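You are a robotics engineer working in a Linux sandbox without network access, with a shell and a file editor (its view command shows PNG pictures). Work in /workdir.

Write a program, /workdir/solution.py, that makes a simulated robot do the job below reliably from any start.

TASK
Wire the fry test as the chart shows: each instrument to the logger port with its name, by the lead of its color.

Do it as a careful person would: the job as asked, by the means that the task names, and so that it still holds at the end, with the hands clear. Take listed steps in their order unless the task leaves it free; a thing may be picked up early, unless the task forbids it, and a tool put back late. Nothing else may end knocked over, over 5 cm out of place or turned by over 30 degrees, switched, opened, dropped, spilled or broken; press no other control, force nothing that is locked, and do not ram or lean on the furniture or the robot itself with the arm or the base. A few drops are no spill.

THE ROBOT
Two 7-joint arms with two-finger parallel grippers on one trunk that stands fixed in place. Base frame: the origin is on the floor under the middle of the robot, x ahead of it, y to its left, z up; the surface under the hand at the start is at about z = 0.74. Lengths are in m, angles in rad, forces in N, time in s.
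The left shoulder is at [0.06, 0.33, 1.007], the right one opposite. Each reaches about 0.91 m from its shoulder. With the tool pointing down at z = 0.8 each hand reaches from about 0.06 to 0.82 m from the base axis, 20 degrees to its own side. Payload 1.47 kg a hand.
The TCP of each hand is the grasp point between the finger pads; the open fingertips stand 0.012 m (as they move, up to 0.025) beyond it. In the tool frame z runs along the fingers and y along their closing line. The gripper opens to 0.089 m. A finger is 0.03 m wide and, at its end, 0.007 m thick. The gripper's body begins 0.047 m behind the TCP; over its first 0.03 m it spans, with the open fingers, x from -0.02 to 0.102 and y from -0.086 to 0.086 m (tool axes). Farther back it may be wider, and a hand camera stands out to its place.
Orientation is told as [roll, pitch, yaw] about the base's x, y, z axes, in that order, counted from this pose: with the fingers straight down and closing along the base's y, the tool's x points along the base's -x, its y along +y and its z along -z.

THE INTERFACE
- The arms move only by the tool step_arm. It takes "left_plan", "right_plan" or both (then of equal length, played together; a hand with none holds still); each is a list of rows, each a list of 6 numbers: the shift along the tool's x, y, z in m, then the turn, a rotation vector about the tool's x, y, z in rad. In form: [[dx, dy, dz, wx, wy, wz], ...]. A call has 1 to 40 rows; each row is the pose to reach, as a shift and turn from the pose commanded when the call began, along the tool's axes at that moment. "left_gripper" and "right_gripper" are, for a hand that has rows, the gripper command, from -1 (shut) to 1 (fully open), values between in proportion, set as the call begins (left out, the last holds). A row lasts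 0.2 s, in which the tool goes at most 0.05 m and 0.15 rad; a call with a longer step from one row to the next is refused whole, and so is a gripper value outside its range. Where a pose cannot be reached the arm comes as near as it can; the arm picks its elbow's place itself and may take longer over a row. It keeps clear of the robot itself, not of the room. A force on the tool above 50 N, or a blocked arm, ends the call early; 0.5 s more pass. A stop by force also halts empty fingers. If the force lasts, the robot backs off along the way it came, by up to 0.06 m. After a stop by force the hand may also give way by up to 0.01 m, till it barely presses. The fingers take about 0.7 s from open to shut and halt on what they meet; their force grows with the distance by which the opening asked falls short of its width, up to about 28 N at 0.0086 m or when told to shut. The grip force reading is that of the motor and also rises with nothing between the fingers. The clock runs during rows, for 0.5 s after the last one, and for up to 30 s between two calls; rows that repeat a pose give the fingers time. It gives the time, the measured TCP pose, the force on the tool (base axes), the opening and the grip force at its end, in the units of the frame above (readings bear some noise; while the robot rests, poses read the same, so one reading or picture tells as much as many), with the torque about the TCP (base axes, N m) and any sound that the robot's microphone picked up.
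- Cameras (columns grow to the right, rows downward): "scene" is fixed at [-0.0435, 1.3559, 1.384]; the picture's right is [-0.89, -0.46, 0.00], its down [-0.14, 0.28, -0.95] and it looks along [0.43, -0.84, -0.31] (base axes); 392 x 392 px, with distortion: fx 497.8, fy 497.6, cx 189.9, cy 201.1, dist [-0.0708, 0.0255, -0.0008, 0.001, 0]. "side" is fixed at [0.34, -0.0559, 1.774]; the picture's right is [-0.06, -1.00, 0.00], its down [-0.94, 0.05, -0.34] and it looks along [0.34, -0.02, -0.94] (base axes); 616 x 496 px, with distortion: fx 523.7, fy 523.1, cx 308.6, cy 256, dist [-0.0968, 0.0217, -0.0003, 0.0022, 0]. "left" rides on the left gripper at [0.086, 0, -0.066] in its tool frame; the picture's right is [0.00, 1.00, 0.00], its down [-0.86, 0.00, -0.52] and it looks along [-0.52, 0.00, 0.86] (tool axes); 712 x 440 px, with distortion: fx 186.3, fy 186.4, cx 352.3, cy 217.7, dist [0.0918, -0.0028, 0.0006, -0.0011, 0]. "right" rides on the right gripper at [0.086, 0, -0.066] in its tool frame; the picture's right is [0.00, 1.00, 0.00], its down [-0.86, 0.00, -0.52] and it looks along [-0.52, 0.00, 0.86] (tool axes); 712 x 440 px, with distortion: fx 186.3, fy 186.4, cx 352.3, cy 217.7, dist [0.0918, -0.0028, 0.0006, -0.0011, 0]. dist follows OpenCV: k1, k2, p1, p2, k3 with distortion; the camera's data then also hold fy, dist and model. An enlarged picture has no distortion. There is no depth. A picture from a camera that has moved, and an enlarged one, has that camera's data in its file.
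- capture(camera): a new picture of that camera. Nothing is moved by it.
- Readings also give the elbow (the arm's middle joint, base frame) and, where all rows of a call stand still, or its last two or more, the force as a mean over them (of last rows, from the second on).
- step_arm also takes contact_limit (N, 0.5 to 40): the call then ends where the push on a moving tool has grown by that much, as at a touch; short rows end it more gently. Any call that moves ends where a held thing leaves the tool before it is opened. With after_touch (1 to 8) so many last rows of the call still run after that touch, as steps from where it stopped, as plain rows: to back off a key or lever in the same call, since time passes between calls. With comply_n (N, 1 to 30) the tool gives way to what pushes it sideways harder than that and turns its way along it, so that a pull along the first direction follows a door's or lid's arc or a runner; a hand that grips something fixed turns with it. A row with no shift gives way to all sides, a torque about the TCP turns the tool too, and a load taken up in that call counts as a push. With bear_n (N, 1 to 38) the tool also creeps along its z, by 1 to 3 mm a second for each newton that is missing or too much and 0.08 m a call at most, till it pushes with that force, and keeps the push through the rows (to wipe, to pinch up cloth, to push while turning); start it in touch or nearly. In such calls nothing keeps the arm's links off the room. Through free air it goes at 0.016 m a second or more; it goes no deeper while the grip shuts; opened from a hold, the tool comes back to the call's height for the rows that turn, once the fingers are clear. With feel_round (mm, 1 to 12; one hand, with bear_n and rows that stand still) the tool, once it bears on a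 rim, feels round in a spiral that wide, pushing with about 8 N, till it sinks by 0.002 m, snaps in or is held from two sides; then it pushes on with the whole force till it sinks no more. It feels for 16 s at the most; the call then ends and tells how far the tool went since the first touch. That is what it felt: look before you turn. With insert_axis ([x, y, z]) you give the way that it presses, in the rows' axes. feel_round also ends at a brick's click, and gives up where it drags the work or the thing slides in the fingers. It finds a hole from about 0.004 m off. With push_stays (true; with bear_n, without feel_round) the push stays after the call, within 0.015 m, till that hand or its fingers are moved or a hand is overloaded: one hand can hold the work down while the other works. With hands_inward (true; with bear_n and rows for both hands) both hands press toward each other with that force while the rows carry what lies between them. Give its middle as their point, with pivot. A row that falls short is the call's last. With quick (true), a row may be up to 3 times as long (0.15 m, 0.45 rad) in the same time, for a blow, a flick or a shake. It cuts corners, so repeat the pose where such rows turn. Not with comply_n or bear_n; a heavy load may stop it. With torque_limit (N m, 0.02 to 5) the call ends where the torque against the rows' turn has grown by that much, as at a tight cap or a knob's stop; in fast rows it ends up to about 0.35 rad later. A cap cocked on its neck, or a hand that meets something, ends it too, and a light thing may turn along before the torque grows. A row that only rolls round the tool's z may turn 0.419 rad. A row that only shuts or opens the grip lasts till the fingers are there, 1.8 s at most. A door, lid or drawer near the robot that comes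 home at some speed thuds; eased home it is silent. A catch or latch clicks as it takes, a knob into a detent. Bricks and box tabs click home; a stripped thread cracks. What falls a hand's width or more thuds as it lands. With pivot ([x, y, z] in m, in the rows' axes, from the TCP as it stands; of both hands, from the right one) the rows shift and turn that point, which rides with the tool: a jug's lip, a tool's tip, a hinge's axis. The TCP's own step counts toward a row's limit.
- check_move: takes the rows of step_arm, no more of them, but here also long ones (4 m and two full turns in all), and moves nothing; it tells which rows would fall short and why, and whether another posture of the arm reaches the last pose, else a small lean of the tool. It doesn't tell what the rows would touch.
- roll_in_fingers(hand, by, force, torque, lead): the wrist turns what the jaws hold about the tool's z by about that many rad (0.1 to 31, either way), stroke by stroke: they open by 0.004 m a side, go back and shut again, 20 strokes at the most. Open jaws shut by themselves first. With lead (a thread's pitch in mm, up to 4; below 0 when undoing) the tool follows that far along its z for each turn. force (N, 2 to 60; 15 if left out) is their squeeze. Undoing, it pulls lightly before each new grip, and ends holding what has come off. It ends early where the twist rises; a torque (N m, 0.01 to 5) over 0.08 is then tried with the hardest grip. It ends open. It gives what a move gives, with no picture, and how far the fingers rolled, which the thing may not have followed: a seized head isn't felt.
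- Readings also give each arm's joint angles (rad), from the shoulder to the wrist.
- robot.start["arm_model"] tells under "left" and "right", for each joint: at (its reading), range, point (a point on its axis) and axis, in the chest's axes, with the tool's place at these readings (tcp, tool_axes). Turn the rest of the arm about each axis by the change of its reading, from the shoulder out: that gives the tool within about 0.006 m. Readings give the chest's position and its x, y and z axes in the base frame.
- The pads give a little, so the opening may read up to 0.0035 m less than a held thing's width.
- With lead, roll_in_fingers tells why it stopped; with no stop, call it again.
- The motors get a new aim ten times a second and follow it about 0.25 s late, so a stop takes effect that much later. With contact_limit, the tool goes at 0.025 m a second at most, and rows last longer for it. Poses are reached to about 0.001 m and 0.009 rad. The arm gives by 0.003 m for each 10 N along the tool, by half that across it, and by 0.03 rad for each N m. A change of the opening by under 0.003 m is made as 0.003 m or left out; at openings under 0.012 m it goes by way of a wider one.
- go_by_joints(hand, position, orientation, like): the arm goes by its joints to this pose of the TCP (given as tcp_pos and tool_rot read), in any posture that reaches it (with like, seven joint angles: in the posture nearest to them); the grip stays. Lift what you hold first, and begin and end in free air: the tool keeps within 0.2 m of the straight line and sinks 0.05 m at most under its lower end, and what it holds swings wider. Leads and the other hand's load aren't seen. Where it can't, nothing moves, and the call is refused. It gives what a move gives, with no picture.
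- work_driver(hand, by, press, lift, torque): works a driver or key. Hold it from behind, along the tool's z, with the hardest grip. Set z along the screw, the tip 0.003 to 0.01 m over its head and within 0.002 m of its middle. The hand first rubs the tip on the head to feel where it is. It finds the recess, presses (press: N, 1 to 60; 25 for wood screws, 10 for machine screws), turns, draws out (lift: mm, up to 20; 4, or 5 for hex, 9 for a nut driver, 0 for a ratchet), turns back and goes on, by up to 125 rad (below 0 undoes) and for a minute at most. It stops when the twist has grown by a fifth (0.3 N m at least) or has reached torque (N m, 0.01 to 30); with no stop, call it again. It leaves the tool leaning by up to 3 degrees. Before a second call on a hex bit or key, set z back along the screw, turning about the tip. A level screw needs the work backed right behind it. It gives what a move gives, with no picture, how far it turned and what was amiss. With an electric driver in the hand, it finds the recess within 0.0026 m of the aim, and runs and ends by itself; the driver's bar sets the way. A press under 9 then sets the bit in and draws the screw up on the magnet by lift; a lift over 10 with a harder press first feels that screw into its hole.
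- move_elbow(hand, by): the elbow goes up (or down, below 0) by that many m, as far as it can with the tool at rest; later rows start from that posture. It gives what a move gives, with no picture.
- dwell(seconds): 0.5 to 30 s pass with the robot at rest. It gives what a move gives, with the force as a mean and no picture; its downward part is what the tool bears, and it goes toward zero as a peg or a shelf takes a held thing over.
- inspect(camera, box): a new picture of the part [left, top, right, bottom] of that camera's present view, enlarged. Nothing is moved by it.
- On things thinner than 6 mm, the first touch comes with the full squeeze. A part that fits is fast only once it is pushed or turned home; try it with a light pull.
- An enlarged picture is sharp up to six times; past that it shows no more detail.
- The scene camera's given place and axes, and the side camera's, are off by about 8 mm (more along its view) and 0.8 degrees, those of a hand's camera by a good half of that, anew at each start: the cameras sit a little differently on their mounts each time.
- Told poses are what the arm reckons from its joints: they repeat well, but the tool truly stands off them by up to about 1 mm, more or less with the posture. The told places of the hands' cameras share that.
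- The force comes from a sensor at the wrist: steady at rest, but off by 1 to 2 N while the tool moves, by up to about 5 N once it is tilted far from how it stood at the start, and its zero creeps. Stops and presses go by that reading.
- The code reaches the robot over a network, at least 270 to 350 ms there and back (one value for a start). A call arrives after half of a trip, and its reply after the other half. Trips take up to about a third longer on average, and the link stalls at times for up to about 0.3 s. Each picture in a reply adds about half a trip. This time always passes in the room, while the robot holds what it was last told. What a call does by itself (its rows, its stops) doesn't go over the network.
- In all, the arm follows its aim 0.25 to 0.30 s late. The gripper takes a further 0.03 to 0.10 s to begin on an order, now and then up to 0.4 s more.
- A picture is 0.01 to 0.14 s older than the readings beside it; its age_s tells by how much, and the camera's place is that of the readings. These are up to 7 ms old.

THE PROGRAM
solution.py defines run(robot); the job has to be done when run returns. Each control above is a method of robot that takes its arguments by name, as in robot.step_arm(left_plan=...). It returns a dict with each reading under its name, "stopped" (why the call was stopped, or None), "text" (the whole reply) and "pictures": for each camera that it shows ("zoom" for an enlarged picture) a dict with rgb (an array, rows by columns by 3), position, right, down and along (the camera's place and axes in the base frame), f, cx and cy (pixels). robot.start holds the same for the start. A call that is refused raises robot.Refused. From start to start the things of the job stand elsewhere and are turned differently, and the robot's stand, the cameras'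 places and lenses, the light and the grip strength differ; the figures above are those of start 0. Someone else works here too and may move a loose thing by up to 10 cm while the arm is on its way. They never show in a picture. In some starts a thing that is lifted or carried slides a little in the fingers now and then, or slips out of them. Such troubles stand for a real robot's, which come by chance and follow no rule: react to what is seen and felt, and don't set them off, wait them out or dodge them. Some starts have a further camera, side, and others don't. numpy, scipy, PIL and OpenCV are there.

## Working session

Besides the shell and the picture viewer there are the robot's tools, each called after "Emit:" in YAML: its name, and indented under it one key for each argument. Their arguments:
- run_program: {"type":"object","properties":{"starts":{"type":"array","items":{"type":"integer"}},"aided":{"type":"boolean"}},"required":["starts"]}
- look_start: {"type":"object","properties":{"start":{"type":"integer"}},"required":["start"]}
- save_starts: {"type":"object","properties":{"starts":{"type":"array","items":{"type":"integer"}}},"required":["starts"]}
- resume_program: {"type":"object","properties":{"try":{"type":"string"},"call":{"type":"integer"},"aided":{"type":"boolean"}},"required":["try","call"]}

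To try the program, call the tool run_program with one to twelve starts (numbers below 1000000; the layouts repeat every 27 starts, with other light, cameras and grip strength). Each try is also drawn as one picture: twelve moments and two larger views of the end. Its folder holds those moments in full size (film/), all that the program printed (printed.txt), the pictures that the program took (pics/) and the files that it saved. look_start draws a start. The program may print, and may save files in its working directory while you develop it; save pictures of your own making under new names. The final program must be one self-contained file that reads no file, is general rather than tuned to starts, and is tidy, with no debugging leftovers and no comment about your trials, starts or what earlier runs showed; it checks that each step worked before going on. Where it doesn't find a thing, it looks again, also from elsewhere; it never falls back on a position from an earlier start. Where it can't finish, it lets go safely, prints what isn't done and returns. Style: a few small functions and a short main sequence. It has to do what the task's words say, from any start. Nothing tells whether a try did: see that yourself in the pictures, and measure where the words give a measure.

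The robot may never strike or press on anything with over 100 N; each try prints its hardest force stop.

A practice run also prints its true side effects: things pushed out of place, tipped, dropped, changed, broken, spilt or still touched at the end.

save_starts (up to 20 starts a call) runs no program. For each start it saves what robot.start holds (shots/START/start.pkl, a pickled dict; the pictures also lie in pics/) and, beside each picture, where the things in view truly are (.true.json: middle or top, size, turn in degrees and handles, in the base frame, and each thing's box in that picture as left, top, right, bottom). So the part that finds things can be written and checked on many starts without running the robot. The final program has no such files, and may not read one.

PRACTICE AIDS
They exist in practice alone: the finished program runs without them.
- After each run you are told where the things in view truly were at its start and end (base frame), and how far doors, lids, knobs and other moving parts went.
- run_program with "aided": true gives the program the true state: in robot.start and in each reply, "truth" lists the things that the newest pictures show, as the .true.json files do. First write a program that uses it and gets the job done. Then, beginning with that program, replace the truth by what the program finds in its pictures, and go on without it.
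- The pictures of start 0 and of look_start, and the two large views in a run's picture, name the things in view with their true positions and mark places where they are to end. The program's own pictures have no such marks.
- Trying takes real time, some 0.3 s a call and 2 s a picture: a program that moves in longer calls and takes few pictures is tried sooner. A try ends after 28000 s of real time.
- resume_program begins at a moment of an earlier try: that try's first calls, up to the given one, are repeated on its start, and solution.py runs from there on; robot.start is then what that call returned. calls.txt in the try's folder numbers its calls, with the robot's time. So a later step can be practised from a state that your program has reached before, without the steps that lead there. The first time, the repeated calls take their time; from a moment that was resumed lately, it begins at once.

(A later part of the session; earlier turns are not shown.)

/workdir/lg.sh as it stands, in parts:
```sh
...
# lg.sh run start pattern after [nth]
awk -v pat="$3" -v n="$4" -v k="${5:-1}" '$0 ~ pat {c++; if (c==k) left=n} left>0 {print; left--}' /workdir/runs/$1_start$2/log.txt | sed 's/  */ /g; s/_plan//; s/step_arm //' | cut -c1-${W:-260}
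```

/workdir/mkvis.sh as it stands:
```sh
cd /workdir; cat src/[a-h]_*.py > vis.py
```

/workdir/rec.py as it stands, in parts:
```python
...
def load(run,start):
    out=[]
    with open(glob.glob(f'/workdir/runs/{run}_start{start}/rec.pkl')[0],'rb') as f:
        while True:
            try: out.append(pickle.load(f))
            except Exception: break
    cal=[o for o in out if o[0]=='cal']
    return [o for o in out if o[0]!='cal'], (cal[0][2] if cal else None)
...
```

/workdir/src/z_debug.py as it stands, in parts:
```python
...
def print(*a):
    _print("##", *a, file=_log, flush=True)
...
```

```bash
cd /workdir && cat src/g_hand.py src/h_insert.py src/t_job.py src/z_debug.py; cat rec.py; ls src
```

```text
# ------------------------------------------------------------------ handling a plug

GRIP_PITCH = -0.3           # the hand leans back, to reach the sockets and to stay off the instruments
GRIP_BEHIND = 0.0245        # from the body's front face back to the TCP
GRIP_HEIGHT = 0.0302        # from the body's underside up to the TCP
PICK_GAP = 0.030
STANDOFF = 0.055
FINGERTIPS = np.array([[x, y, 0.0254] for x in (-0.015, 0.015) for y in (-0.02, 0.02)])
HAND_OUTLINE = np.r_[FINGERTIPS, [[x, y, z] for x, half, z in ((-0.015, 0.035, -0.01), (0.015, 0.035, -0.01), (-0.02, 0.05, -0.047),
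                                                               (0.02, 0.05, -0.047), (0.102, 0.025, -0.047)) for y in (-half, half)]]


class Setback(Exception):
    """A step didn't work; the hand is to let go and the table is to be looked at anew."""


def grip_pose(plug, bench, twist=0.0):
    """The hand's pose to take a plug. Twisted a little, the closing fingers turn the plug to suit;
    twisted by half a turn, they take it back to front."""
    reverse = abs(twist) > np.pi / 2
    rise = GRIP_HEIGHT - SHAPES[plug.colour].height / 2
    about_middle = Pose(AHEAD * -BODY_LENGTH / 2, turned(yaw=twist))
    pitch = GRIP_PITCH * (np.cos(plug.pose.yaw + twist) if reverse else 1)
    grip = plug.pose @ about_middle @ tool_pose([(BODY_LENGTH / 2 - GRIP_BEHIND) * pitch / GRIP_PITCH, 0, rise], pitch=pitch)
    return grip.shifted(UP * max(0, bench.top + 0.0012 - grip.at(FINGERTIPS)[:, 2].min()))


def pick(arm, plug, bench, twist=0.0):
    """Look closely at a plug, take it, and tell its pose in the hand."""
    def look(spread, reach):
        views.append(arm.look_at(plug.middle, 4))
        seen = fit_plug(views, plug, spread, reach)
        log("look", fmt(plug.pose.step_to(seen.pose)), round(seen.match, 2))
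        if seen.match < 0.55:
            raise Setback("the plug isn't where it was seen")
        return seen

    views, grip = [], grip_pose(plug, bench, twist)
    arm.move(grip.shifted(UP * 0.09).nudged([-0.04, 0, 0, 0, 0, 0]), gap=PICK_GAP, hold=1)
    plug = look([0.01, 0.01, 0.002, 0.12, 0.05, 0.3], 0.006)
    arm.move(grip_pose(plug, bench, twist).shifted(UP * 0.035), hold=1)
    plug = look([0.01, 0.01, 0.005, 0.12, 0.08, 0.3], 0.004)
    grip = grip_pose(plug, bench, twist)
    arm.move(grip.shifted(UP * 0.02))
    arm.move(grip, pace=0.005, hold=1, contact_limit=6)
    log("down", fmt(grip.step_to(arm.pose)))
    plug = look([0.01, 0.01, 0.003, 0.12, 0.1, 0.3], 0.003)
    arm.set_gap(0)
    if abs(arm.gap - SHAPES[plug.colour].width) > 0.0015:
        raise Setback(f"the fingers haven't got the plug {arm.gap}")
    return squared(arm.pose.inverse() @ plug.pose)


def squared(held):
    """A plug's pose in the hand once the pads have centred it and turned it parallel to them."""
    axis = held.rot[:, 0] * [1, 0, 1] / np.hypot(held.rot[0, 0], held.rot[2, 0])
    side = LEFT * np.sign(held.rot[1, 1])
    middle = held.at(AHEAD * -BODY_LENGTH / 2) * [1, 0, 1]
    return Pose(middle + axis * BODY_LENGTH / 2, np.c_[axis, side, np.cross(axis, side)])


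def carry(arm, goal, bench):
    """Lift the plug over the cords, well in front of the instruments, and bring it over the goal."""
    height = bench.top + SOCKET_HEIGHT + 0.046
    lifted = arm.aim.shifted(UP * (height - arm.aim.pos[2]))
    clear = lifted.shifted(AHEAD * min(0, bench.front - 0.07 - lifted.pos[0]))
    over = goal.shifted(UP * (height - goal.pos[2]))
    if not arm.move(arm.aim.shifted(UP * 0.02), clear, over, pace=0.02, contact_limit=10):
        raise Setback("the lead is caught")


def look_in_hand(arm, colour, held):
    """A view of the plug in the fingers, and its pose in the hand as that shows it."""
    guess = Plug(colour, arm.pose @ held, held=True)
    view = arm.look_at(guess.pose.at([-0.005, 0, 0]), 5)
    seen = fit_plug([view], guess, [0.0007, 0.003, 0.004, 0.1, 0.1, 0.01], 0.004)
    log("in hand", fmt(guess.pose.step_to(seen.pose)), round(seen.match, 2))
    if seen.match < 0.6 or arm.gap < SHAPES[colour].width - 0.002:
        raise Setback("the plug has slipped")
    return view, arm.pose.inverse() @ seen.pose


def put_down(arm, held, place, bench):
    goal = place @ held.inverse()
    carry(arm, goal, bench)
    arm.move(goal, pace=0.01, contact_limit=5)


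def let_go(arm, bench):
    arm.set_gap(PICK_GAP)
    arm.move(arm.aim.shifted(UP * (bench.top + 0.14 - arm.aim.pos[2])))


def insert(arm, held, socket, bench):
    pin = SHAPES[socket.colour].pin
    waiting = socket.pose.shifted(AHEAD * -STANDOFF)
    carry(arm, waiting @ held.inverse(), bench)
    arm.move(waiting @ held.inverse(), pace=0.02, hold=2)
    view, held = look_in_hand(arm, socket.colour, held)
    hole = sight_hole(view, socket)
    log("hole", (hole.pos - socket.pose.pos) * 1e3)
    state = lambda: (((arm.pose @ held).pos - hole.pos + AHEAD * pin) * 1e3).round(1)
    home = hole @ held.inverse()
    TRIAL(arm, held, hole, socket, state)
    arm.settle_at(home.shifted(AHEAD * (-pin - 0.003)), pace=0.01)
    arm.move(arm.aim.shifted(AHEAD * 0.008), pace=0.001, hold=2)
    log("entered", socket.colour, state(), arm.force)
    for _ in range(14):
        relief = arm.force * [0, 1, 1] / 5000
        arm.move(arm.aim.shifted(AHEAD * 0.003 + relief), pace=0.001, hold=2)
        log("push", state(), arm.force, arm.heard)
        if "snap" in arm.heard or arm.force[0] < -40:
            break
    snap = "snap" in arm.heard
    arm.move(arm.pose, pace=0.003)
    if not snap:
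        arm.move(arm.aim.shifted(AHEAD * -0.05), pace=0.003)
        arm.move(arm.aim.shifted(UP * -0.03), pace=0.005, contact_limit=5)
    return snap


def fmt(s): return np.r_[s[:3]*1e3,np.degrees(s[3:])].round(1)
DONE=set()
def TRIAL(arm, held, hole, socket, state):
    if socket.colour not in ("white", "yellow") or socket.colour in DONE: return
    DONE.add(socket.colour); pin = SHAPES[socket.colour].pin
    offs = [(0,0,0,0,0)] + [(d,0,0,0,0) for d in (1,-1,2,-2,3)] + [(0,d,0,0,0) for d in (1,-1,2,-2,3,-3)]
    offs += [(0,0,3,0,0),(0,0,6,0,0),(0,0,-10,0,0),(0,0,0,4,0),(0,0,0,-4,0),(0,0,0,0,4),(0,0,0,0,-8)] if socket.colour == "white" else []
    for dy, dz, *ang in offs:
        tip = Pose(hole.pos + [-.003, dy/1e3, dz/1e3], turned(*np.radians(ang)))
        goal = tip.nudged([-pin,0,0,0,0,0]) @ held.inverse()
        st = lambda: (((arm.pose @ held).at([pin,0,0]) - hole.pos) * 1e3).round(1)
        arm.settle_at(goal, pace=.01); a = st()
        arm.move(arm.aim.shifted(AHEAD * 0.008), pace=0.001, hold=2)
        log("OFF", socket.colour, dy, dz, ang, a, st(), arm.force)
        arm.move(goal.shifted(AHEAD * -.003), pace=.003)

def run(robot):
    arms = [Arm(robot, "left", 1), Arm(robot, "right", -1)]
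    bench = find_bench(arms)
    pickle.dump(("cal", {}, ([s.colour for s in bench.sockets], np.array([s.pose.pos for s in bench.sockets]), [a.mount_error for a in arms], [a.balance for a in arms])), _rec)
    y0 = sorted(s.pose.pos[1] for s in bench.sockets)[5]
    for colour in ("white", "yellow", "blue"):
        table = TableMap(survey(arms), bench)
        plug = min(table.plugs(colour, 2), key=lambda p: abs(p.middle[1] - y0))
        socket = min((s for s in bench.sockets if s.colour == colour), key=lambda s: abs(s.pose.pos[1] - y0))
        arm, other = arms if socket.pose.pos[1] + .3 * plug.middle[1] > 0 else arms[::-1]
        other.move(other.aside)
        log("DO", colour, plug.middle, arm.name)
        try:
            socket.filled = insert(arm, pick(arm, plug, bench), socket, bench)
        except Setback as e:
            log("SETBACK", e)
        let_go(arm, bench)


# ================================================================== development only
import pickle, time, traceback
np.set_printoptions(precision=4, suppress=True, linewidth=200)
_log = open("log.txt", "w"); _rec = open("rec.pkl", "wb"); _print = print
def print(*a):
    _print("##", *a, file=_log, flush=True)
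def log(*a):
    _print("--", *a, file=_log, flush=True)
class Recorder:
    def __init__(s, robot):
        s.robot, s.start, s.Refused, s.n, s.truth = robot, robot.start, robot.Refused, 0, None
        pickle.dump(("start", {}, dict(robot.start)), _rec)
    def __getattr__(s, name):
        def call(**kw):
            s.n += 1
            try:
                r = getattr(s.robot, name)(**kw)
            except s.Refused as e:
                _print(s.n, name, "REFUSED", e, file=_log, flush=True); pickle.dump((name, kw, str(e)), _rec); raise
            if r.get("truth"): s.truth = r["truth"]
            pickle.dump((name, kw, dict(r)), _rec); _rec.flush()
            h = kw.get("hand") or kw.get("camera") or ("left" if "left_plan" in kw else "right")
            opts = {k: (len(v) if k.endswith("plan") else np.round(v, 2).tolist() if k != "hand" and k != "camera" else v) for k, v in kw.items() if k not in ("like", "box")}
            extra = {k: v for k, v in r.items() if not k.startswith(("time", "left_", "right_", "chest", "text", "pictures", "truth")) and v is not None and "allow" not in k}
            rd = [r.get(f"{h}_{k}") for k in ("tcp_pos", "tool_rot", "contact_force", "finger_gap")] if name not in ("inspect", "check_move", "capture") else []
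            _print(s.n, r.get("time"), name, *[f"{k}={v}" for k, v in opts.items()], *rd, extra or "", file=_log, flush=True)
            return r
        return call
_run = run
def run(robot):
    global REC
    REC = Recorder(robot)
    try:
        _run(REC)
    except Exception:
        _print(traceback.format_exc(), file=_log, flush=True); _print(traceback.format_exc()[-600:])
import pickle,glob,cv2,numpy as np,sys
def load(run,start):
    out=[]
    with open(glob.glob(f'/workdir/runs/{run}_start{start}/rec.pkl')[0],'rb') as f:
        while True:
            try: out.append(pickle.load(f))
            except Exception: break
    cal=[o for o in out if o[0]=='cal']
    return [o for o in out if o[0]!='cal'], (cal[0][2] if cal else None)
def sheet(ims,cols=3,w=534,name='v/a.png'):
    h=w*440//712
    T=[]
    for tag,im in ims:
        im=cv2.resize(np.ascontiguousarray(np.clip(im,0,255).astype(np.uint8)[:,:,::-1]),(w,h),interpolation=cv2.INTER_AREA); cv2.putText(im,str(tag),(4,18),0,.6,(0,255,255),2); T.append(im)
    while len(T)%cols: T.append(T[0]*0)
    cv2.imwrite('/workdir/'+name,np.vstack([np.hstack(T[i:i+cols]) for i in range(0,len(T),cols)]))
if __name__=='__main__':
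    ims=[]
    for spec in sys.argv[2:]:
        s,idx=spec.split(':'); o,_=load(sys.argv[1],s)
        for part in idx.split(','):
            a,b=(part.split('-')*2)[:2]
            ims+=[(f'{s}:{i}',list(o[i][2]['pictures'].values())[0]['rgb']) for i in range(int(a),int(b)+1) if o[i][0] in('inspect','capture')]
    sheet(ims,cols=3 if len(ims)>4 else 2,w=480 if len(ims)>4 else 712)
a_head.py
b_view.py
c_sockets.py
d_arm.py
e_plugs.py
f_look.py
g_hand.py
h_insert.py
t_job.py
z_debug.py
```

```bash
cd /workdir && cat mos.py; ls runs | tail -20; ls runs/009_start9; ls shots | head -40 | tr '\n' ' '; ls v; cat shots/8/*.true.json 2>/dev/null | head -c 1500; ls shots/8
```

```text
from vis import *
from rec import load
import sys
class A: pass
def arms_of(cal):
    arms={}
    for i,n in enumerate(('left','right')):
        a=A(); a.mount_error=cal[2][i]; a.balance=cal[3][i]; arms[n]=a
    return arms
def surveys(o):
    i=0; out=[]
    while i<len(o)-3:
        if all(o[i+k][0]=='inspect' for k in range(4)) and o[i][1]['camera']!=o[i+3][1]['camera']: out.append(i); i+=4
        else: i+=1
    return out
def mosaic(views,res=.0015,yr=(.52,-.52),xr=(.76,.44)):
    xs=np.arange(xr[0],xr[1],-res); ys=np.arange(yr[0],yr[1],-res)
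    P=np.stack([*np.meshgrid(xs,ys,indexing='ij'),np.full((len(xs),len(ys)),.746)],-1)
    out=np.zeros(P.shape,np.float32); best=np.full(P.shape[:2],9.)
    for v in views:
        px=v.project(P); h,w=v.rgb.shape[:2]
        d=np.linalg.norm(P-v.camera.pos,axis=-1)
        ok=(px[...,0]>1)&(px[...,0]<w-2)&(px[...,1]>1)&(px[...,1]<h-2)&(d<best)
        out[ok]=v.sample(px)[ok]; best[ok]=d[ok]
    return out
if __name__=='__main__':
    o,cal=load(sys.argv[1],sys.argv[2]); arms=arms_of(cal)
    idx=surveys(o)
    if len(sys.argv)>3: idx=[idx[int(k)] for k in sys.argv[3:]]
    T=[]
    for i in idx:
        m=np.clip(mosaic([View(o[i+k][2]['pictures']['zoom'],arms[o[i+k][1]['camera']]) for k in range(4)]),0,255).astype(np.uint8)[:,:,::-1].copy()
        cv2.putText(m,str(i),(4,18),0,.6,(0,255,255),2); T.append(m)
    if len(T)%2: T.append(T[0]*0)
    cv2.imwrite('v/a.png',np.vstack([np.hstack(T[i:i+2]) for i in range(0,len(T),2)]))
006_start0
007_start0
007_start1
007_start12
007_start16
007_start23
007_start3
007_start7
007_start8
008_start0
008_start1
008_start2
008_start3
008_start4
008_start5
008_start6
008_start7
009_start10
009_start8
009_start9
calls.txt
film
film.png
log.txt
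pics
printed.txt
rec.pkl
solution.py
0 1 10 11 12 13 14 15 16 17 18 19 2 20 21 22 23 24 25 26 3 4 5 6 7 8 9 a.png
b.png
side0.png
side1.png
side2.png
side3.png
side4.png
side5.png
side6.png
x0.npy
pics
start.pkl
```

View /workdir/start0/pics/000_side.png

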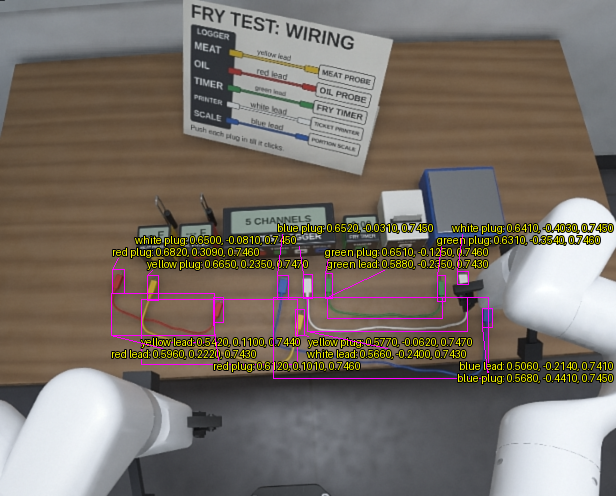

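```bash
cd /workdir && sh mkvis.sh && python3 mos.py 009 9 && cp v/a.png v/b.png && python3 mos.py 009 8 && python3 - <<'E'
import cv2,numpy as np
a=cv2.imread('v/a.png');b=cv2.imread('v/b.png');cv2.imwrite('v/a.png',np.vstack([a,b]))
E
ls shots/8/pics; head -c 900 shots/8/pics/*side*.true.json; cat picks.py | head -30
```

```text
000_left.json
000_left.png
000_left.true.json
000_right.json
000_right.png
000_right.true.json
000_scene.json
000_scene.png
000_scene.true.json
000_side.json
000_side.png
000_side.true.json
{"time_s": 0.0, "things": [{"name": "yellow lead", "centre": [0.568, 0.328, 0.743], "corners": [[0.575, 0.474, 0.743], [0.56, 0.179, 0.743], [0.615, 0.169, 0.746], [0.636, 0.478, 0.746]], "top_z": 0.746, "box": [255, 125, 310, 234]}, {"name": "yellow plug", "centre": [0.661, 0.477, 0.746], "size": [0.013, 0.013, 0.054], "yaw": -94.0, "tilt": 90, "foot_top_z": [0.74, 0.753], "box": [277, 120, 296, 128]}, {"name": "yellow plug", "centre": [0.64, 0.167, 0.746], "size": [0.013, 0.013, 0.054], "yaw": -94.0, "tilt": 90, "foot_top_z": [0.74, 0.753], "box": [309, 221, 330, 230]}, {"name": "red lead", "centre": [0.523, 0.262, 0.744], "corners": [[0.57, 0.354, 0.746], [0.486, 0.169, 0.743], [0.506, 0.15, 0.746], [0.593, 0.351, 0.748]], "top_z": 0.748, "box": [257, 169, 277, 251]}, {"name": "red plug", "centre": [0.616, 0.341, 0.747], "size": [0.013, 0.013, 0.054], "yaw": -113.0, "tilt": 87, "foot_import re
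def picks(run,s):
    """list of (colour, kind, arm, [inspect call numbers])"""
    out=[]; cur=None
    for l in open(f'/workdir/runs/{run}_start{s}/log.txt'):
        if l.startswith('-- DO'):
            w=l.split(); cur=[w[2],'park' if 'park' in l else 'plug',w[-1],[]]; out.append(cur)
        elif l.startswith('-- loose'): cur=None
        elif cur and ' inspect ' in l and '2.41 times' not in l and '2.4' not in l.split('{')[1][:5]: cur[3].append(int(l.split()[0]))
    return out
```

View /workdir/v/a.png

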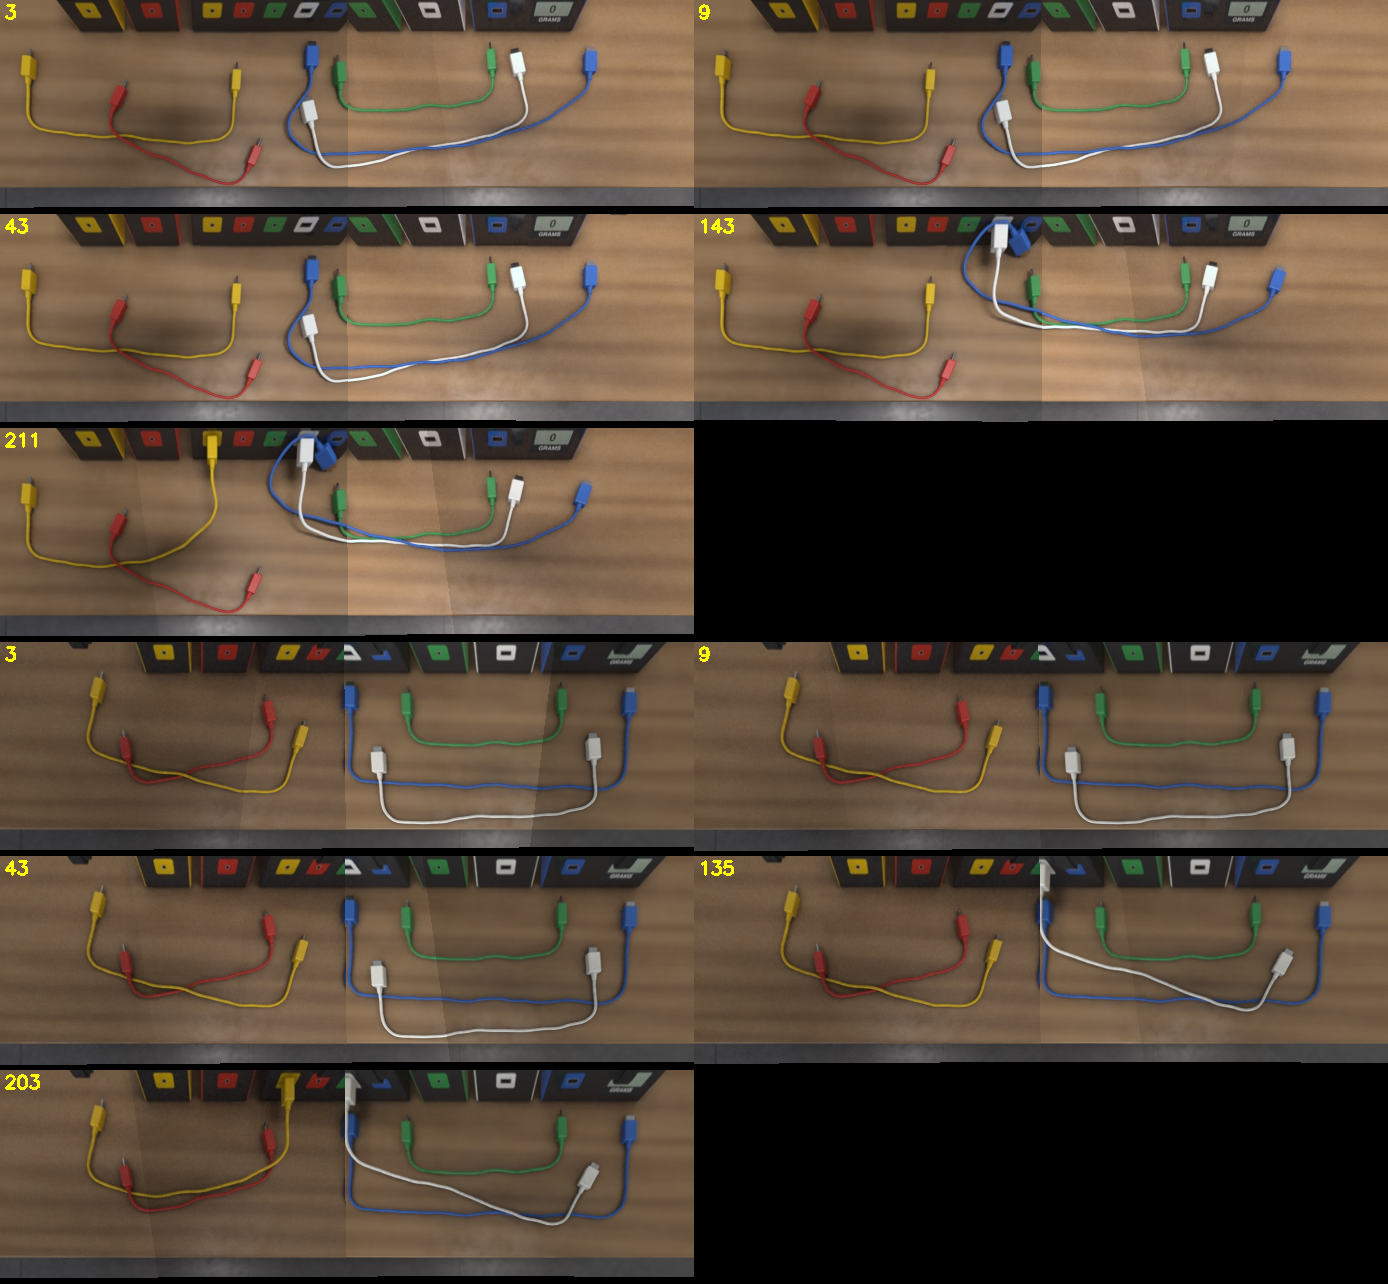

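```bash
cd /workdir && python3 - <<'E'
import json,glob,numpy as np,cv2
COL=dict(yellow=(0,200,230),red=(40,40,220),green=(60,170,40),white=(255,255,255),blue=(220,100,30))
T=[]
for s in range(27):
    th={}
    for f in glob.glob(f'shots/{s}/pics/*.true.json'):
        for t in json.load(open(f))['things']:
            th[(t['name'],tuple(t['centre']))]=t
    names={t['name'] for t in th.values()}
    if s==0: print(names)
    lg=[t for t in th.values() if 'logger' in t['name']]
    y0=lg[0]['centre'][1] if lg else 0
    W,H=470,150; im=np.full((H,W,3),(70,95,120),np.uint8); k=440
    P=lambda x,y:(int(W/2-(y-y0+.05)*k),int((0.74-x)*k))
    for c,ys in dict(yellow=(.25,.084),red=(.165,.042),green=(0,-.165),white=(-.042,-.255),blue=(-.084,-.345)).items():
        for y in ys: cv2.rectangle(im,P(.73,y0+y+.013),P(.7155,y0+y-.013),COL[c],-1)
    for t in th.values():
        c=t['name'].split()[0]
        if t['name'].endswith('lead'):
            cv2.polylines(im,[np.array([P(*p[:2]) for p in t['corners']])],False,COL[c],1,cv2.LINE_AA)
        if t['name'].endswith('plug'):
            x,y,z=t['centre']; a=np.radians(t['yaw']+90); d=np.array([np.cos(a),np.sin(a)])*.022
            cv2.line(im,P(x-d[0],y-d[1]),P(x+d[0],y+d[1]),COL[c],6)
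    cv2.putText(im,f'{s} y0={y0:.2f}',(2,H-6),0,.45,(0,255,255),1); im[-1]=0; im[:,-1]=0; T.append(im)
cv2.imwrite('v/a.png',np.vstack([np.hstack(T[i:i+3]) for i in range(0,27,3)]))
E
```

```text
{'yellow plug', 'white lead', 'green lead', 'yellow lead', 'white plug', 'blue lead', 'green plug', 'red plug', 'red lead', 'blue plug'}
```

View /workdir/v/a.png

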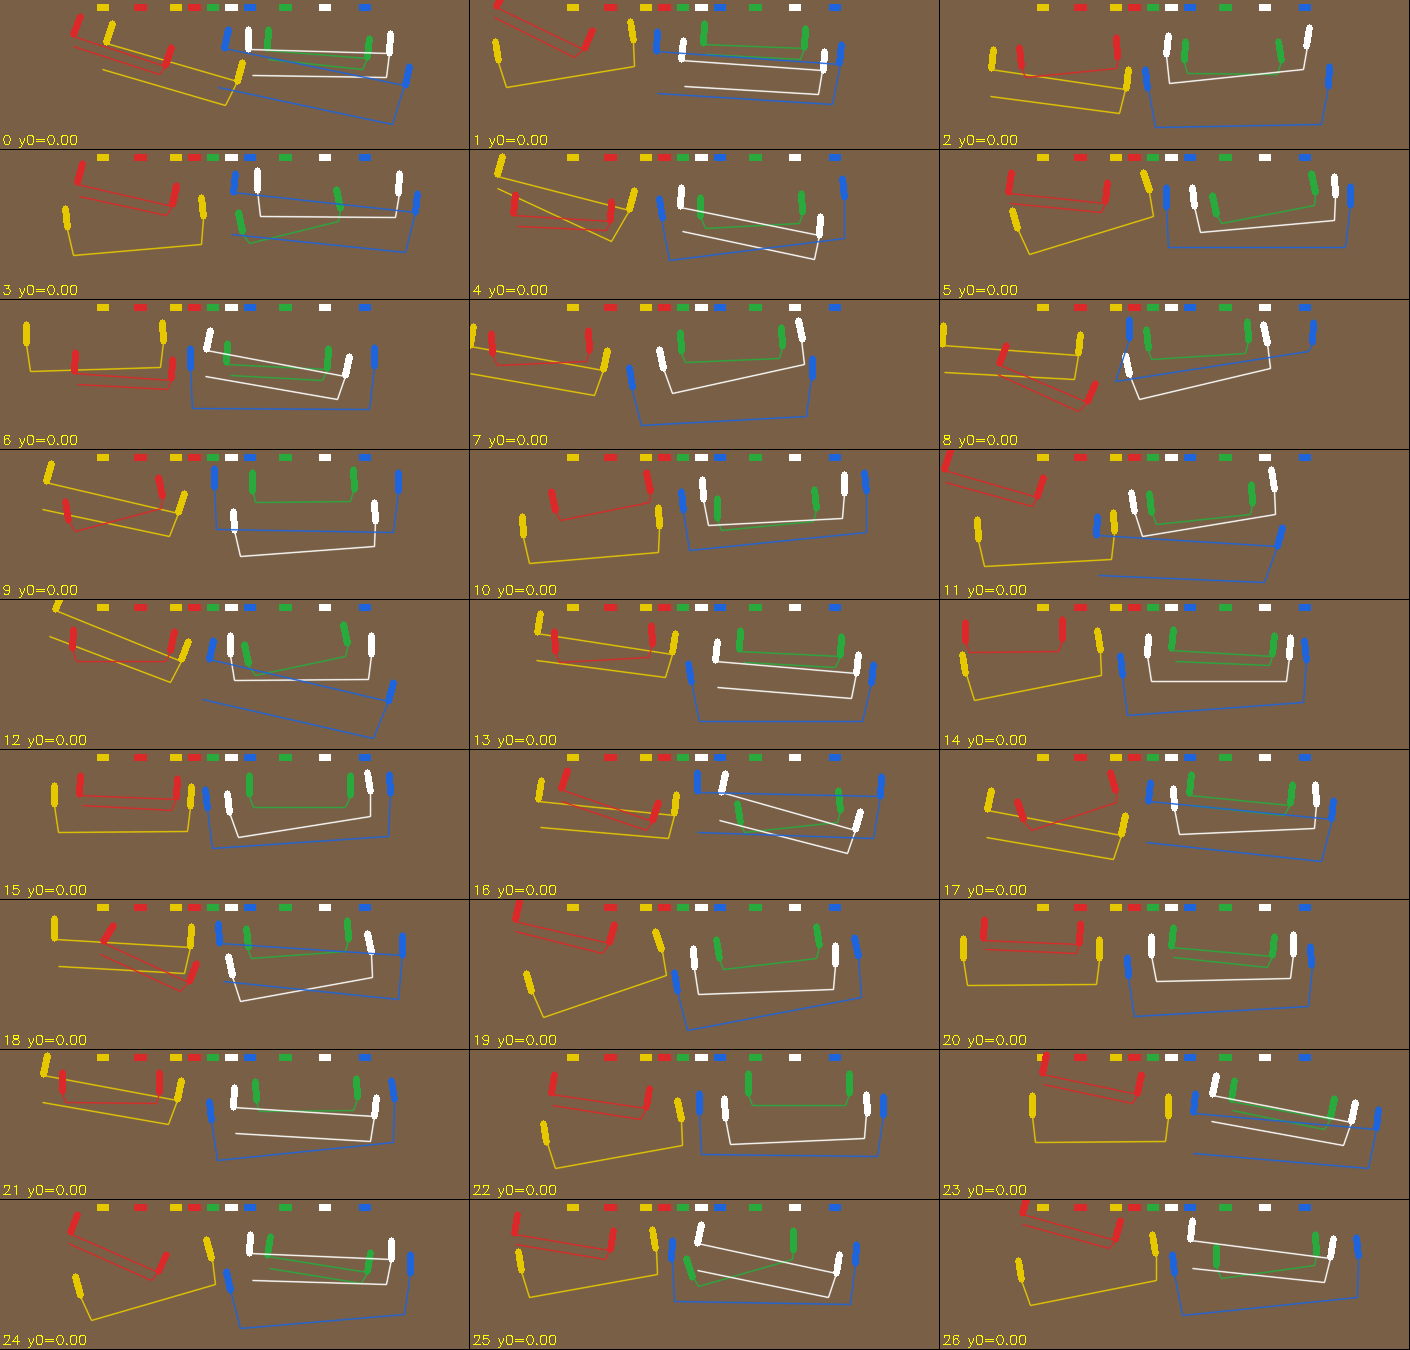

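```bash
cd /workdir && for s in 8 9 10; do grep -E "^-- (entered|push|DO|in hand|hole|down|SETBACK)" runs/009_start$s/log.txt | sed 's/  */ /g; s/-- //' | cut -c1-110; done | head -120
```

```text
DO white [0.5926 0.0581 0.7462] left
down [-0.8 0.4 -0. 0. -0.1 -0.1]
in hand [ 0.3 0.1 -0.1 -0.6 -0.2 -0.2] 1.0
hole [0. 0. 0.]
entered white [ 1.1 -0.6 -0.5] [-9.2 2.9 3.2]
push [ 2.8 -0. -0.3] [-11.4 3.4 2.8] None
push [ 4.2 -0. -0.4] [-13.8 3.1 3.3] None
push [ 4.9 -0.1 -0.3] [-18. 3.9 3.3] None
push [ 4.9 -0.2 -0.3] [-23.1 4.7 4.8] None
push [ 6.5 0. -0.3] [-26.6 4.4 5.1] None
push [ 7.5 0. -0.1] [-30.5 4.7 4.6] None
push [ 7.6 -0.1 -0.1] [-35.7 5.8 5.3] None
push [ 8.5 -0.1 -0.9] [-38. 4.1 3.6] None
push [ 9.9 0.1 -0.9] [-39.4 4. 2.6] snap
DO yellow [0.6385 0.1668 0.7458] left
down [-0. -0.2 0.2 -0. -0.1 -0. ]
in hand [ 0.3 -0. -0. 1.4 -0.4 0.1] 0.79
hole [0. 0.1594 0.1504]
entered yellow [4.3 0. 0.4] [-2.7 0. 0.6]
push [ 6.8 -0.3 0.5] [-4.5 0.1 1.6] None
push [8.6 0. 0.6] [-6.2 1. 2.4] None
push [ 9.6 -0.3 0.6] [-10.5 1.9 3.8] None
push [10.5 -0.1 0.5] [-13.7 1.7 3.7] None
push [13.7 -0.2 0.6] [-13.6 1. 1.9] snap
DO blue [ 0.6595 -0.3528 0.7458] right
down [-0.1 0.6 0.5 -0. 0.2 -0. ]
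in hand [ 0.3 0.3 -0.3 0.2 0.4 -0.1] 0.91
hole [ 0. -0.1092 0.2046]
entered blue [-2. 3.5 0.5] [-12.1 -2.7 3.4]
push [-1.6 4.9 0.6] [-17.5 -2.5 3.6] None
push [0.9 5.8 2.6] [-18.4 -1.8 4.5] None
push [0.8 5.8 2.6] [-23.9 -3.7 4.9] None
push [0.9 5.9 2.7] [-29.6 -5.4 6.3] None
push [1.1 6. 2.2] [-34.6 -5.7 4.9] None
push [1.7 6.1 2.2] [-38.4 -6.6 4.8] None
push [4.1 6.2 2.4] [-38.4 -4.4 4.2] None
push [6.9 6.3 3.4] [-37.4 -3.4 3. ] None
push [10.2 6.3 5. ] [-37. -2.3 4.7] None
push [11.3 6.3 5.9] [-39.6 -2.2 5.1] None
push [11.4 6.3 5.9] [-48.3 -6.3 5.8] None
DO white [ 0.5791 -0.0482 0.7471] right
down [-0.8 -0.2 -0.7 0.3 0. 0.2]
in hand [ 0.2 -0.8 1. -0. -2. 0. ] 0.83
hole [ 0. -0.0056 0.2848]
entered white [2.3 0.4 0.6] [-4.5 -1. 3.1]
push [3.3 0.3 0.8] [-8.7 -2.4 2.9] None
push [3.5 0.3 1. ] [-15.1 -4.3 4.3] None
push [5.2 0.4 0.7] [-17.6 -4.8 3.7] None
push [5.9 0.3 0.8] [-22.2 -5.3 3.7] None
push [9.7 0.1 0.6] [-19.1 -3.6 1.5] snap
DO yellow [0.617 0.0713 0.7462] left
down [-0.4 -0.3 0. 0.1 -0.3 -0.1]
in hand [ 0.4 -0.7 -0.1 -1.1 -0.1 -0.1] 1.0
hole [ 0. -0.1573 -0.2609]
entered yellow [ 4.4 -0.2 0.2] [-1.7 0.6 0.9]
push [6.2 0.3 0.4] [-3.6 1.4 1.6] None
push [8.7 0.1 0.4] [-5.9 2. 2.1] None
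push [9.5 0.1 0.3] [-9. 1.9 2.1] None
push [10.7 -0.1 0.2] [-12.8 3.2 2.7] None
push [12.7 0.1 0.3] [-16. 3.2 3.5] None
push [13.6 0.1 0.6] [-18.1 2.9 3.2] snap
DO blue [ 0.6758 -0.0059 0.7472] right
down [ -3.8 0.9 -14. 0.3 -0.4 0.1]
SETBACK the fingers haven't got the plug 0.0
DO white [ 0.6487 -0.0458 0.7478] right
down [-0. -0.2 0.6 0.1 0. 0.1]
in hand [-0.1 -0.7 0.5 0. -1.1 0.1] 1.0
hole [0. 0.0031 0.0015]
entered white [2.4 0.5 0.3] [-5.7 -1.9 1.4]
push [3.4 0.2 0.3] [-12.5 -4.4 3. ] None
push [4.8 0.1 0.5] [-14.2 -3.8 3.1] None
push [8.4 0.2 0.4] [-11.4 -2. 0.8] snap
DO yellow [0.584 0.0539 0.7471] left
down [ 0.2 0.1 -0.2 -0.1 0. 0. ]
in hand [ 0.4 1. 0.6 0.1 -0.1 -0. ] 1.0
hole [ 0. -0.0129 0.4493]
entered yellow [4. 0.1 0.4] [-1.5 0.7 0.8]
push [ 5.6 -0.1 0.5] [-7.1 2.8 3.9] None
push [ 8.6 -0.1 0.3] [-5. 1.6 1.6] None
push [9.7 0.2 0.5] [-9.3 2.3 3.1] None
push [10.7 0.3 0.7] [-13.2 2.7 2.8] None
push [13.1 0. 0.7] [-13.5 1.8 2.9] None
push [14.9 0.2 0.5] [-15.2 2.1 2.4] snap
DO blue [0.6229 0.0011 0.7467] right
down [ 0.3 0.4 0.4 0. 0.1 -0. ]
in hand [-0. -0.3 0.5 0. -1. 0. ] 1.0
hole [0. 0.2352 0.117 ]
entered blue [3. 0.7 0.4] [-5.9 -1.6 2. ]
push [4.2 0.3 0.5] [-10.1 -3.2 3.1] None
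push [5.1 0.1 0.6] [-13. -3.4 3.8] None
push [6.2 0.1 0.8] [-16.9 -3.1 2.9] None
push [9.8 0.2 0.5] [-14.6 -1.9 0.9] snap
```

```bash
cd /workdir && grep -hE "^-- " runs/008_start1/log.txt | sed 's/  */ /g; s/-- //' | cut -c1-120 | head -70; sed -n '/^def run/,/^# ====/p' runs/008_start1/solution.py | head -70
```

```text
sockets [('yellow', 5), ('yellow', 8), ('red', 7), ('red', 8), ('green', 7), ('green', 9), ('white', 8), ('white', 9), (
y0 0.07027769885416364
loose [('yellow', [0.637, 0.425, 0.746], 8), ('yellow', [0.682, 0.118, 0.746], 8), ('red', [0.757, 0.408, 0.746], -26), 
DO red [0.6617 0.2093 0.746 ] park 0.10027769885416365 left
loose [('yellow', [0.637, 0.425, 0.746], 8), ('yellow', [0.682, 0.118, 0.746], 7), ('red', [0.654, 0.29, 0.746], -18), (
DO yellow [0.6819 0.1176 0.746 ] plug 0.15429496793551445 left
touch yellow 3.1 [-10.8896 -0.6088 -0.5555]
pushed yellow 13.6 True
loose [('yellow', [0.637, 0.424, 0.746], -3), ('red', [0.651, 0.289, 0.746], -28), ('red', [0.599, 0.099, 0.746], -10), 
DO red [0.5988 0.0987 0.746 ] plug 0.11229227584170783 left
touch red 2.6 [-11.41 -0.4923 -0.6411]
pushed red 13.3 True
loose [('yellow', [0.637, 0.424, 0.746], -3), ('red', [0.657, 0.3, 0.746], -13), ('green', [0.677, -0.048, 0.746], -2), 
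DO green [ 0.677 -0.0485 0.746 ] park 0.04027769885416364 left
loose [('yellow', [0.637, 0.424, 0.746], -3), ('red', [0.657, 0.3, 0.746], -13), ('green', [0.58, 0.041, 0.747], 0), ('g
DO white [ 0.6415 -0.0001 0.745 ] plug 0.02822180420039542 left
touch white 2.0 [-7.0011 -0.6309 -0.4809]
time: 236.0
pushed white 10.3 True
loose [('yellow', [0.637, 0.424, 0.746], -3), ('red', [0.657, 0.3, 0.746], -13), ('green', [0.58, 0.042, 0.747], 3), ('g
DO blue [0.6615 0.0579 0.745 ] plug -0.013704946462181816 left
touch blue 1.7 [-7.2517 -0.1284 -0.2145]
time: 280.6
pushed blue 10.3 True
loose [('yellow', [0.637, 0.424, 0.746], -3), ('red', [0.657, 0.3, 0.746], -13), ('green', [0.608, 0.031, 0.746], 5), ('
DO green [0.608 0.0311 0.746 ] plug 0.07027769885416364 left
touch green 4.7 [-9.3343 -0.4777 -0.3752]
pushed green 14.8 True
loose [('yellow', [0.637, 0.424, 0.746], -3), ('red', [0.657, 0.3, 0.746], -13), ('green', [0.633, -0.178, 0.746], -32),
DO red [0.6567 0.3001 0.746 ] plug 0.23524320234527837 left
touch red 6.4 [-7.5602 -0.7585 -0.564 ]
pushed red 14.6 True
loose [('yellow', [0.637, 0.424, 0.746], -3), ('green', [0.633, -0.178, 0.746], -32), ('white', [0.617, -0.323, 0.745], 
DO green [ 0.633 -0.1779 0.746 ] plug -0.09469095384680563 right
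touch green 1.8 [-12.1511 -0.3773 -0.2302]
time: 407.9
pushed green 14.0 True
loose [('yellow', [0.637, 0.424, 0.746], -3), ('white', [0.617, -0.323, 0.745], -27), ('blue', [0.632, -0.359, 0.745], 0
DO yellow [0.637 0.4243 0.746 ] plug 0.32006792328068573 left
touch yellow 3.2 [-10.7765 -0.5058 -0.2655]
pushed yellow 13.4 True
loose [('white', [0.617, -0.323, 0.745], -27), ('blue', [0.632, -0.359, 0.745], 0)]
DO white [ 0.6168 -0.323 0.745 ] plug -0.18479196731382075 right
touch white 0.6 [-8.4089 0.3317 0.2215]
time: 495.2
pushed white 9.1 True
loose [('blue', [0.632, -0.359, 0.745], 0)]
DO blue [ 0.6325 -0.359 0.745 ] plug -0.27502462640341596 right
touch blue 0.9 [-8.1315 -0.1393 -0.0518]
time: 548.5
pushed blue 3.8 False
loose [('blue', [0.711, -0.275, 0.776], 0)]
DO blue [ 0.7115 -0.275 0.776 ] plug -0.27502462640341596 right
def run(robot):
    arms = [Arm(robot, "left", 1), Arm(robot, "right", -1)]
    sockets = find_sockets(arms)
    TABLE[0] = np.median([s.pose.pos[2] for s in sockets]) - 0.0363
    ys = sorted(s.pose.pos[1] for s in sockets); y0 = ys[5]
    log("y0", y0)
    parks = 0
    for _ in range(16):
        plugs = find_plugs(arms, sockets)
        todo = list(pairs(plugs, sockets))
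        if not todo: break
        def blockers(plug, socket):
            out = []
            for p in plugs:
                c = p.pose.at([-.015, 0, 0]); d = (c[1] - socket.pose.pos[1]) * (1 if socket.colour in ("yellow", "red") else -1)
                inner = abs(socket.pose.pos[1] - y0) < .1
                if p is not plug and c[0] > .57 and (-.03 < d < .11 if inner else abs(d) < .03): out.append(p)
            return out
        def cost(ps):
            off = abs(ps[1].pose.pos[1] - y0)
            return (off > .1, len(blockers(*ps)), -off if off < .1 else off)
        plug, socket = min(todo, key=cost)
        place = None
        if blockers(plug, socket) and parks < 4:
            parks += 1
            plug = blockers(plug, socket)[0]; socket = [s for p, s in todo if p is plug][0]
            cands = [np.array([x, y, TABLE[0] + SHAPES[plug.colour].height / 2]) for x in (.56, .58, .6, .62, .64, .66) for y in y0 + np.arange(-.03, .031, .01)]
            place = Pose(max(cands, key=lambda c: min(.045, min(np.linalg.norm((c - p.pose.pos) * [.6, 1, 0]) for p in plugs if p is not plug)) - .05 * np.linalg.norm(c - plug.pose.pos)), np.eye(3))
        goal_y = (place or socket.pose).pos[1]
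        arm, other = arms if goal_y + .3 * plug.pose.pos[1] > 0 else arms[::-1]
        log("DO", plug.colour, plug.pose.pos, "park" if place else "plug", goal_y, arm.name)
        other.move(other.aside)
        held = pick(arm, plug)
        if held and place: park(arm, held, place)
        elif held: socket.filled = insert(arm, held, socket)
        arm.move(Pose(np.r_[arm.aim.pos[0] - .01, arm.aim.pos[1], .88], arm.aim.rot), gap=.03)
    log("END", [(s.colour, s.filled) for s in sockets])


# ================================================================== development only
def run(robot):
    global REC
    REC = Recorder(robot)
    try:
        _run(REC)
    except Exception:
        _print(traceback.format_exc(), file=_log, flush=True); _print(traceback.format_exc()[-600:])
```

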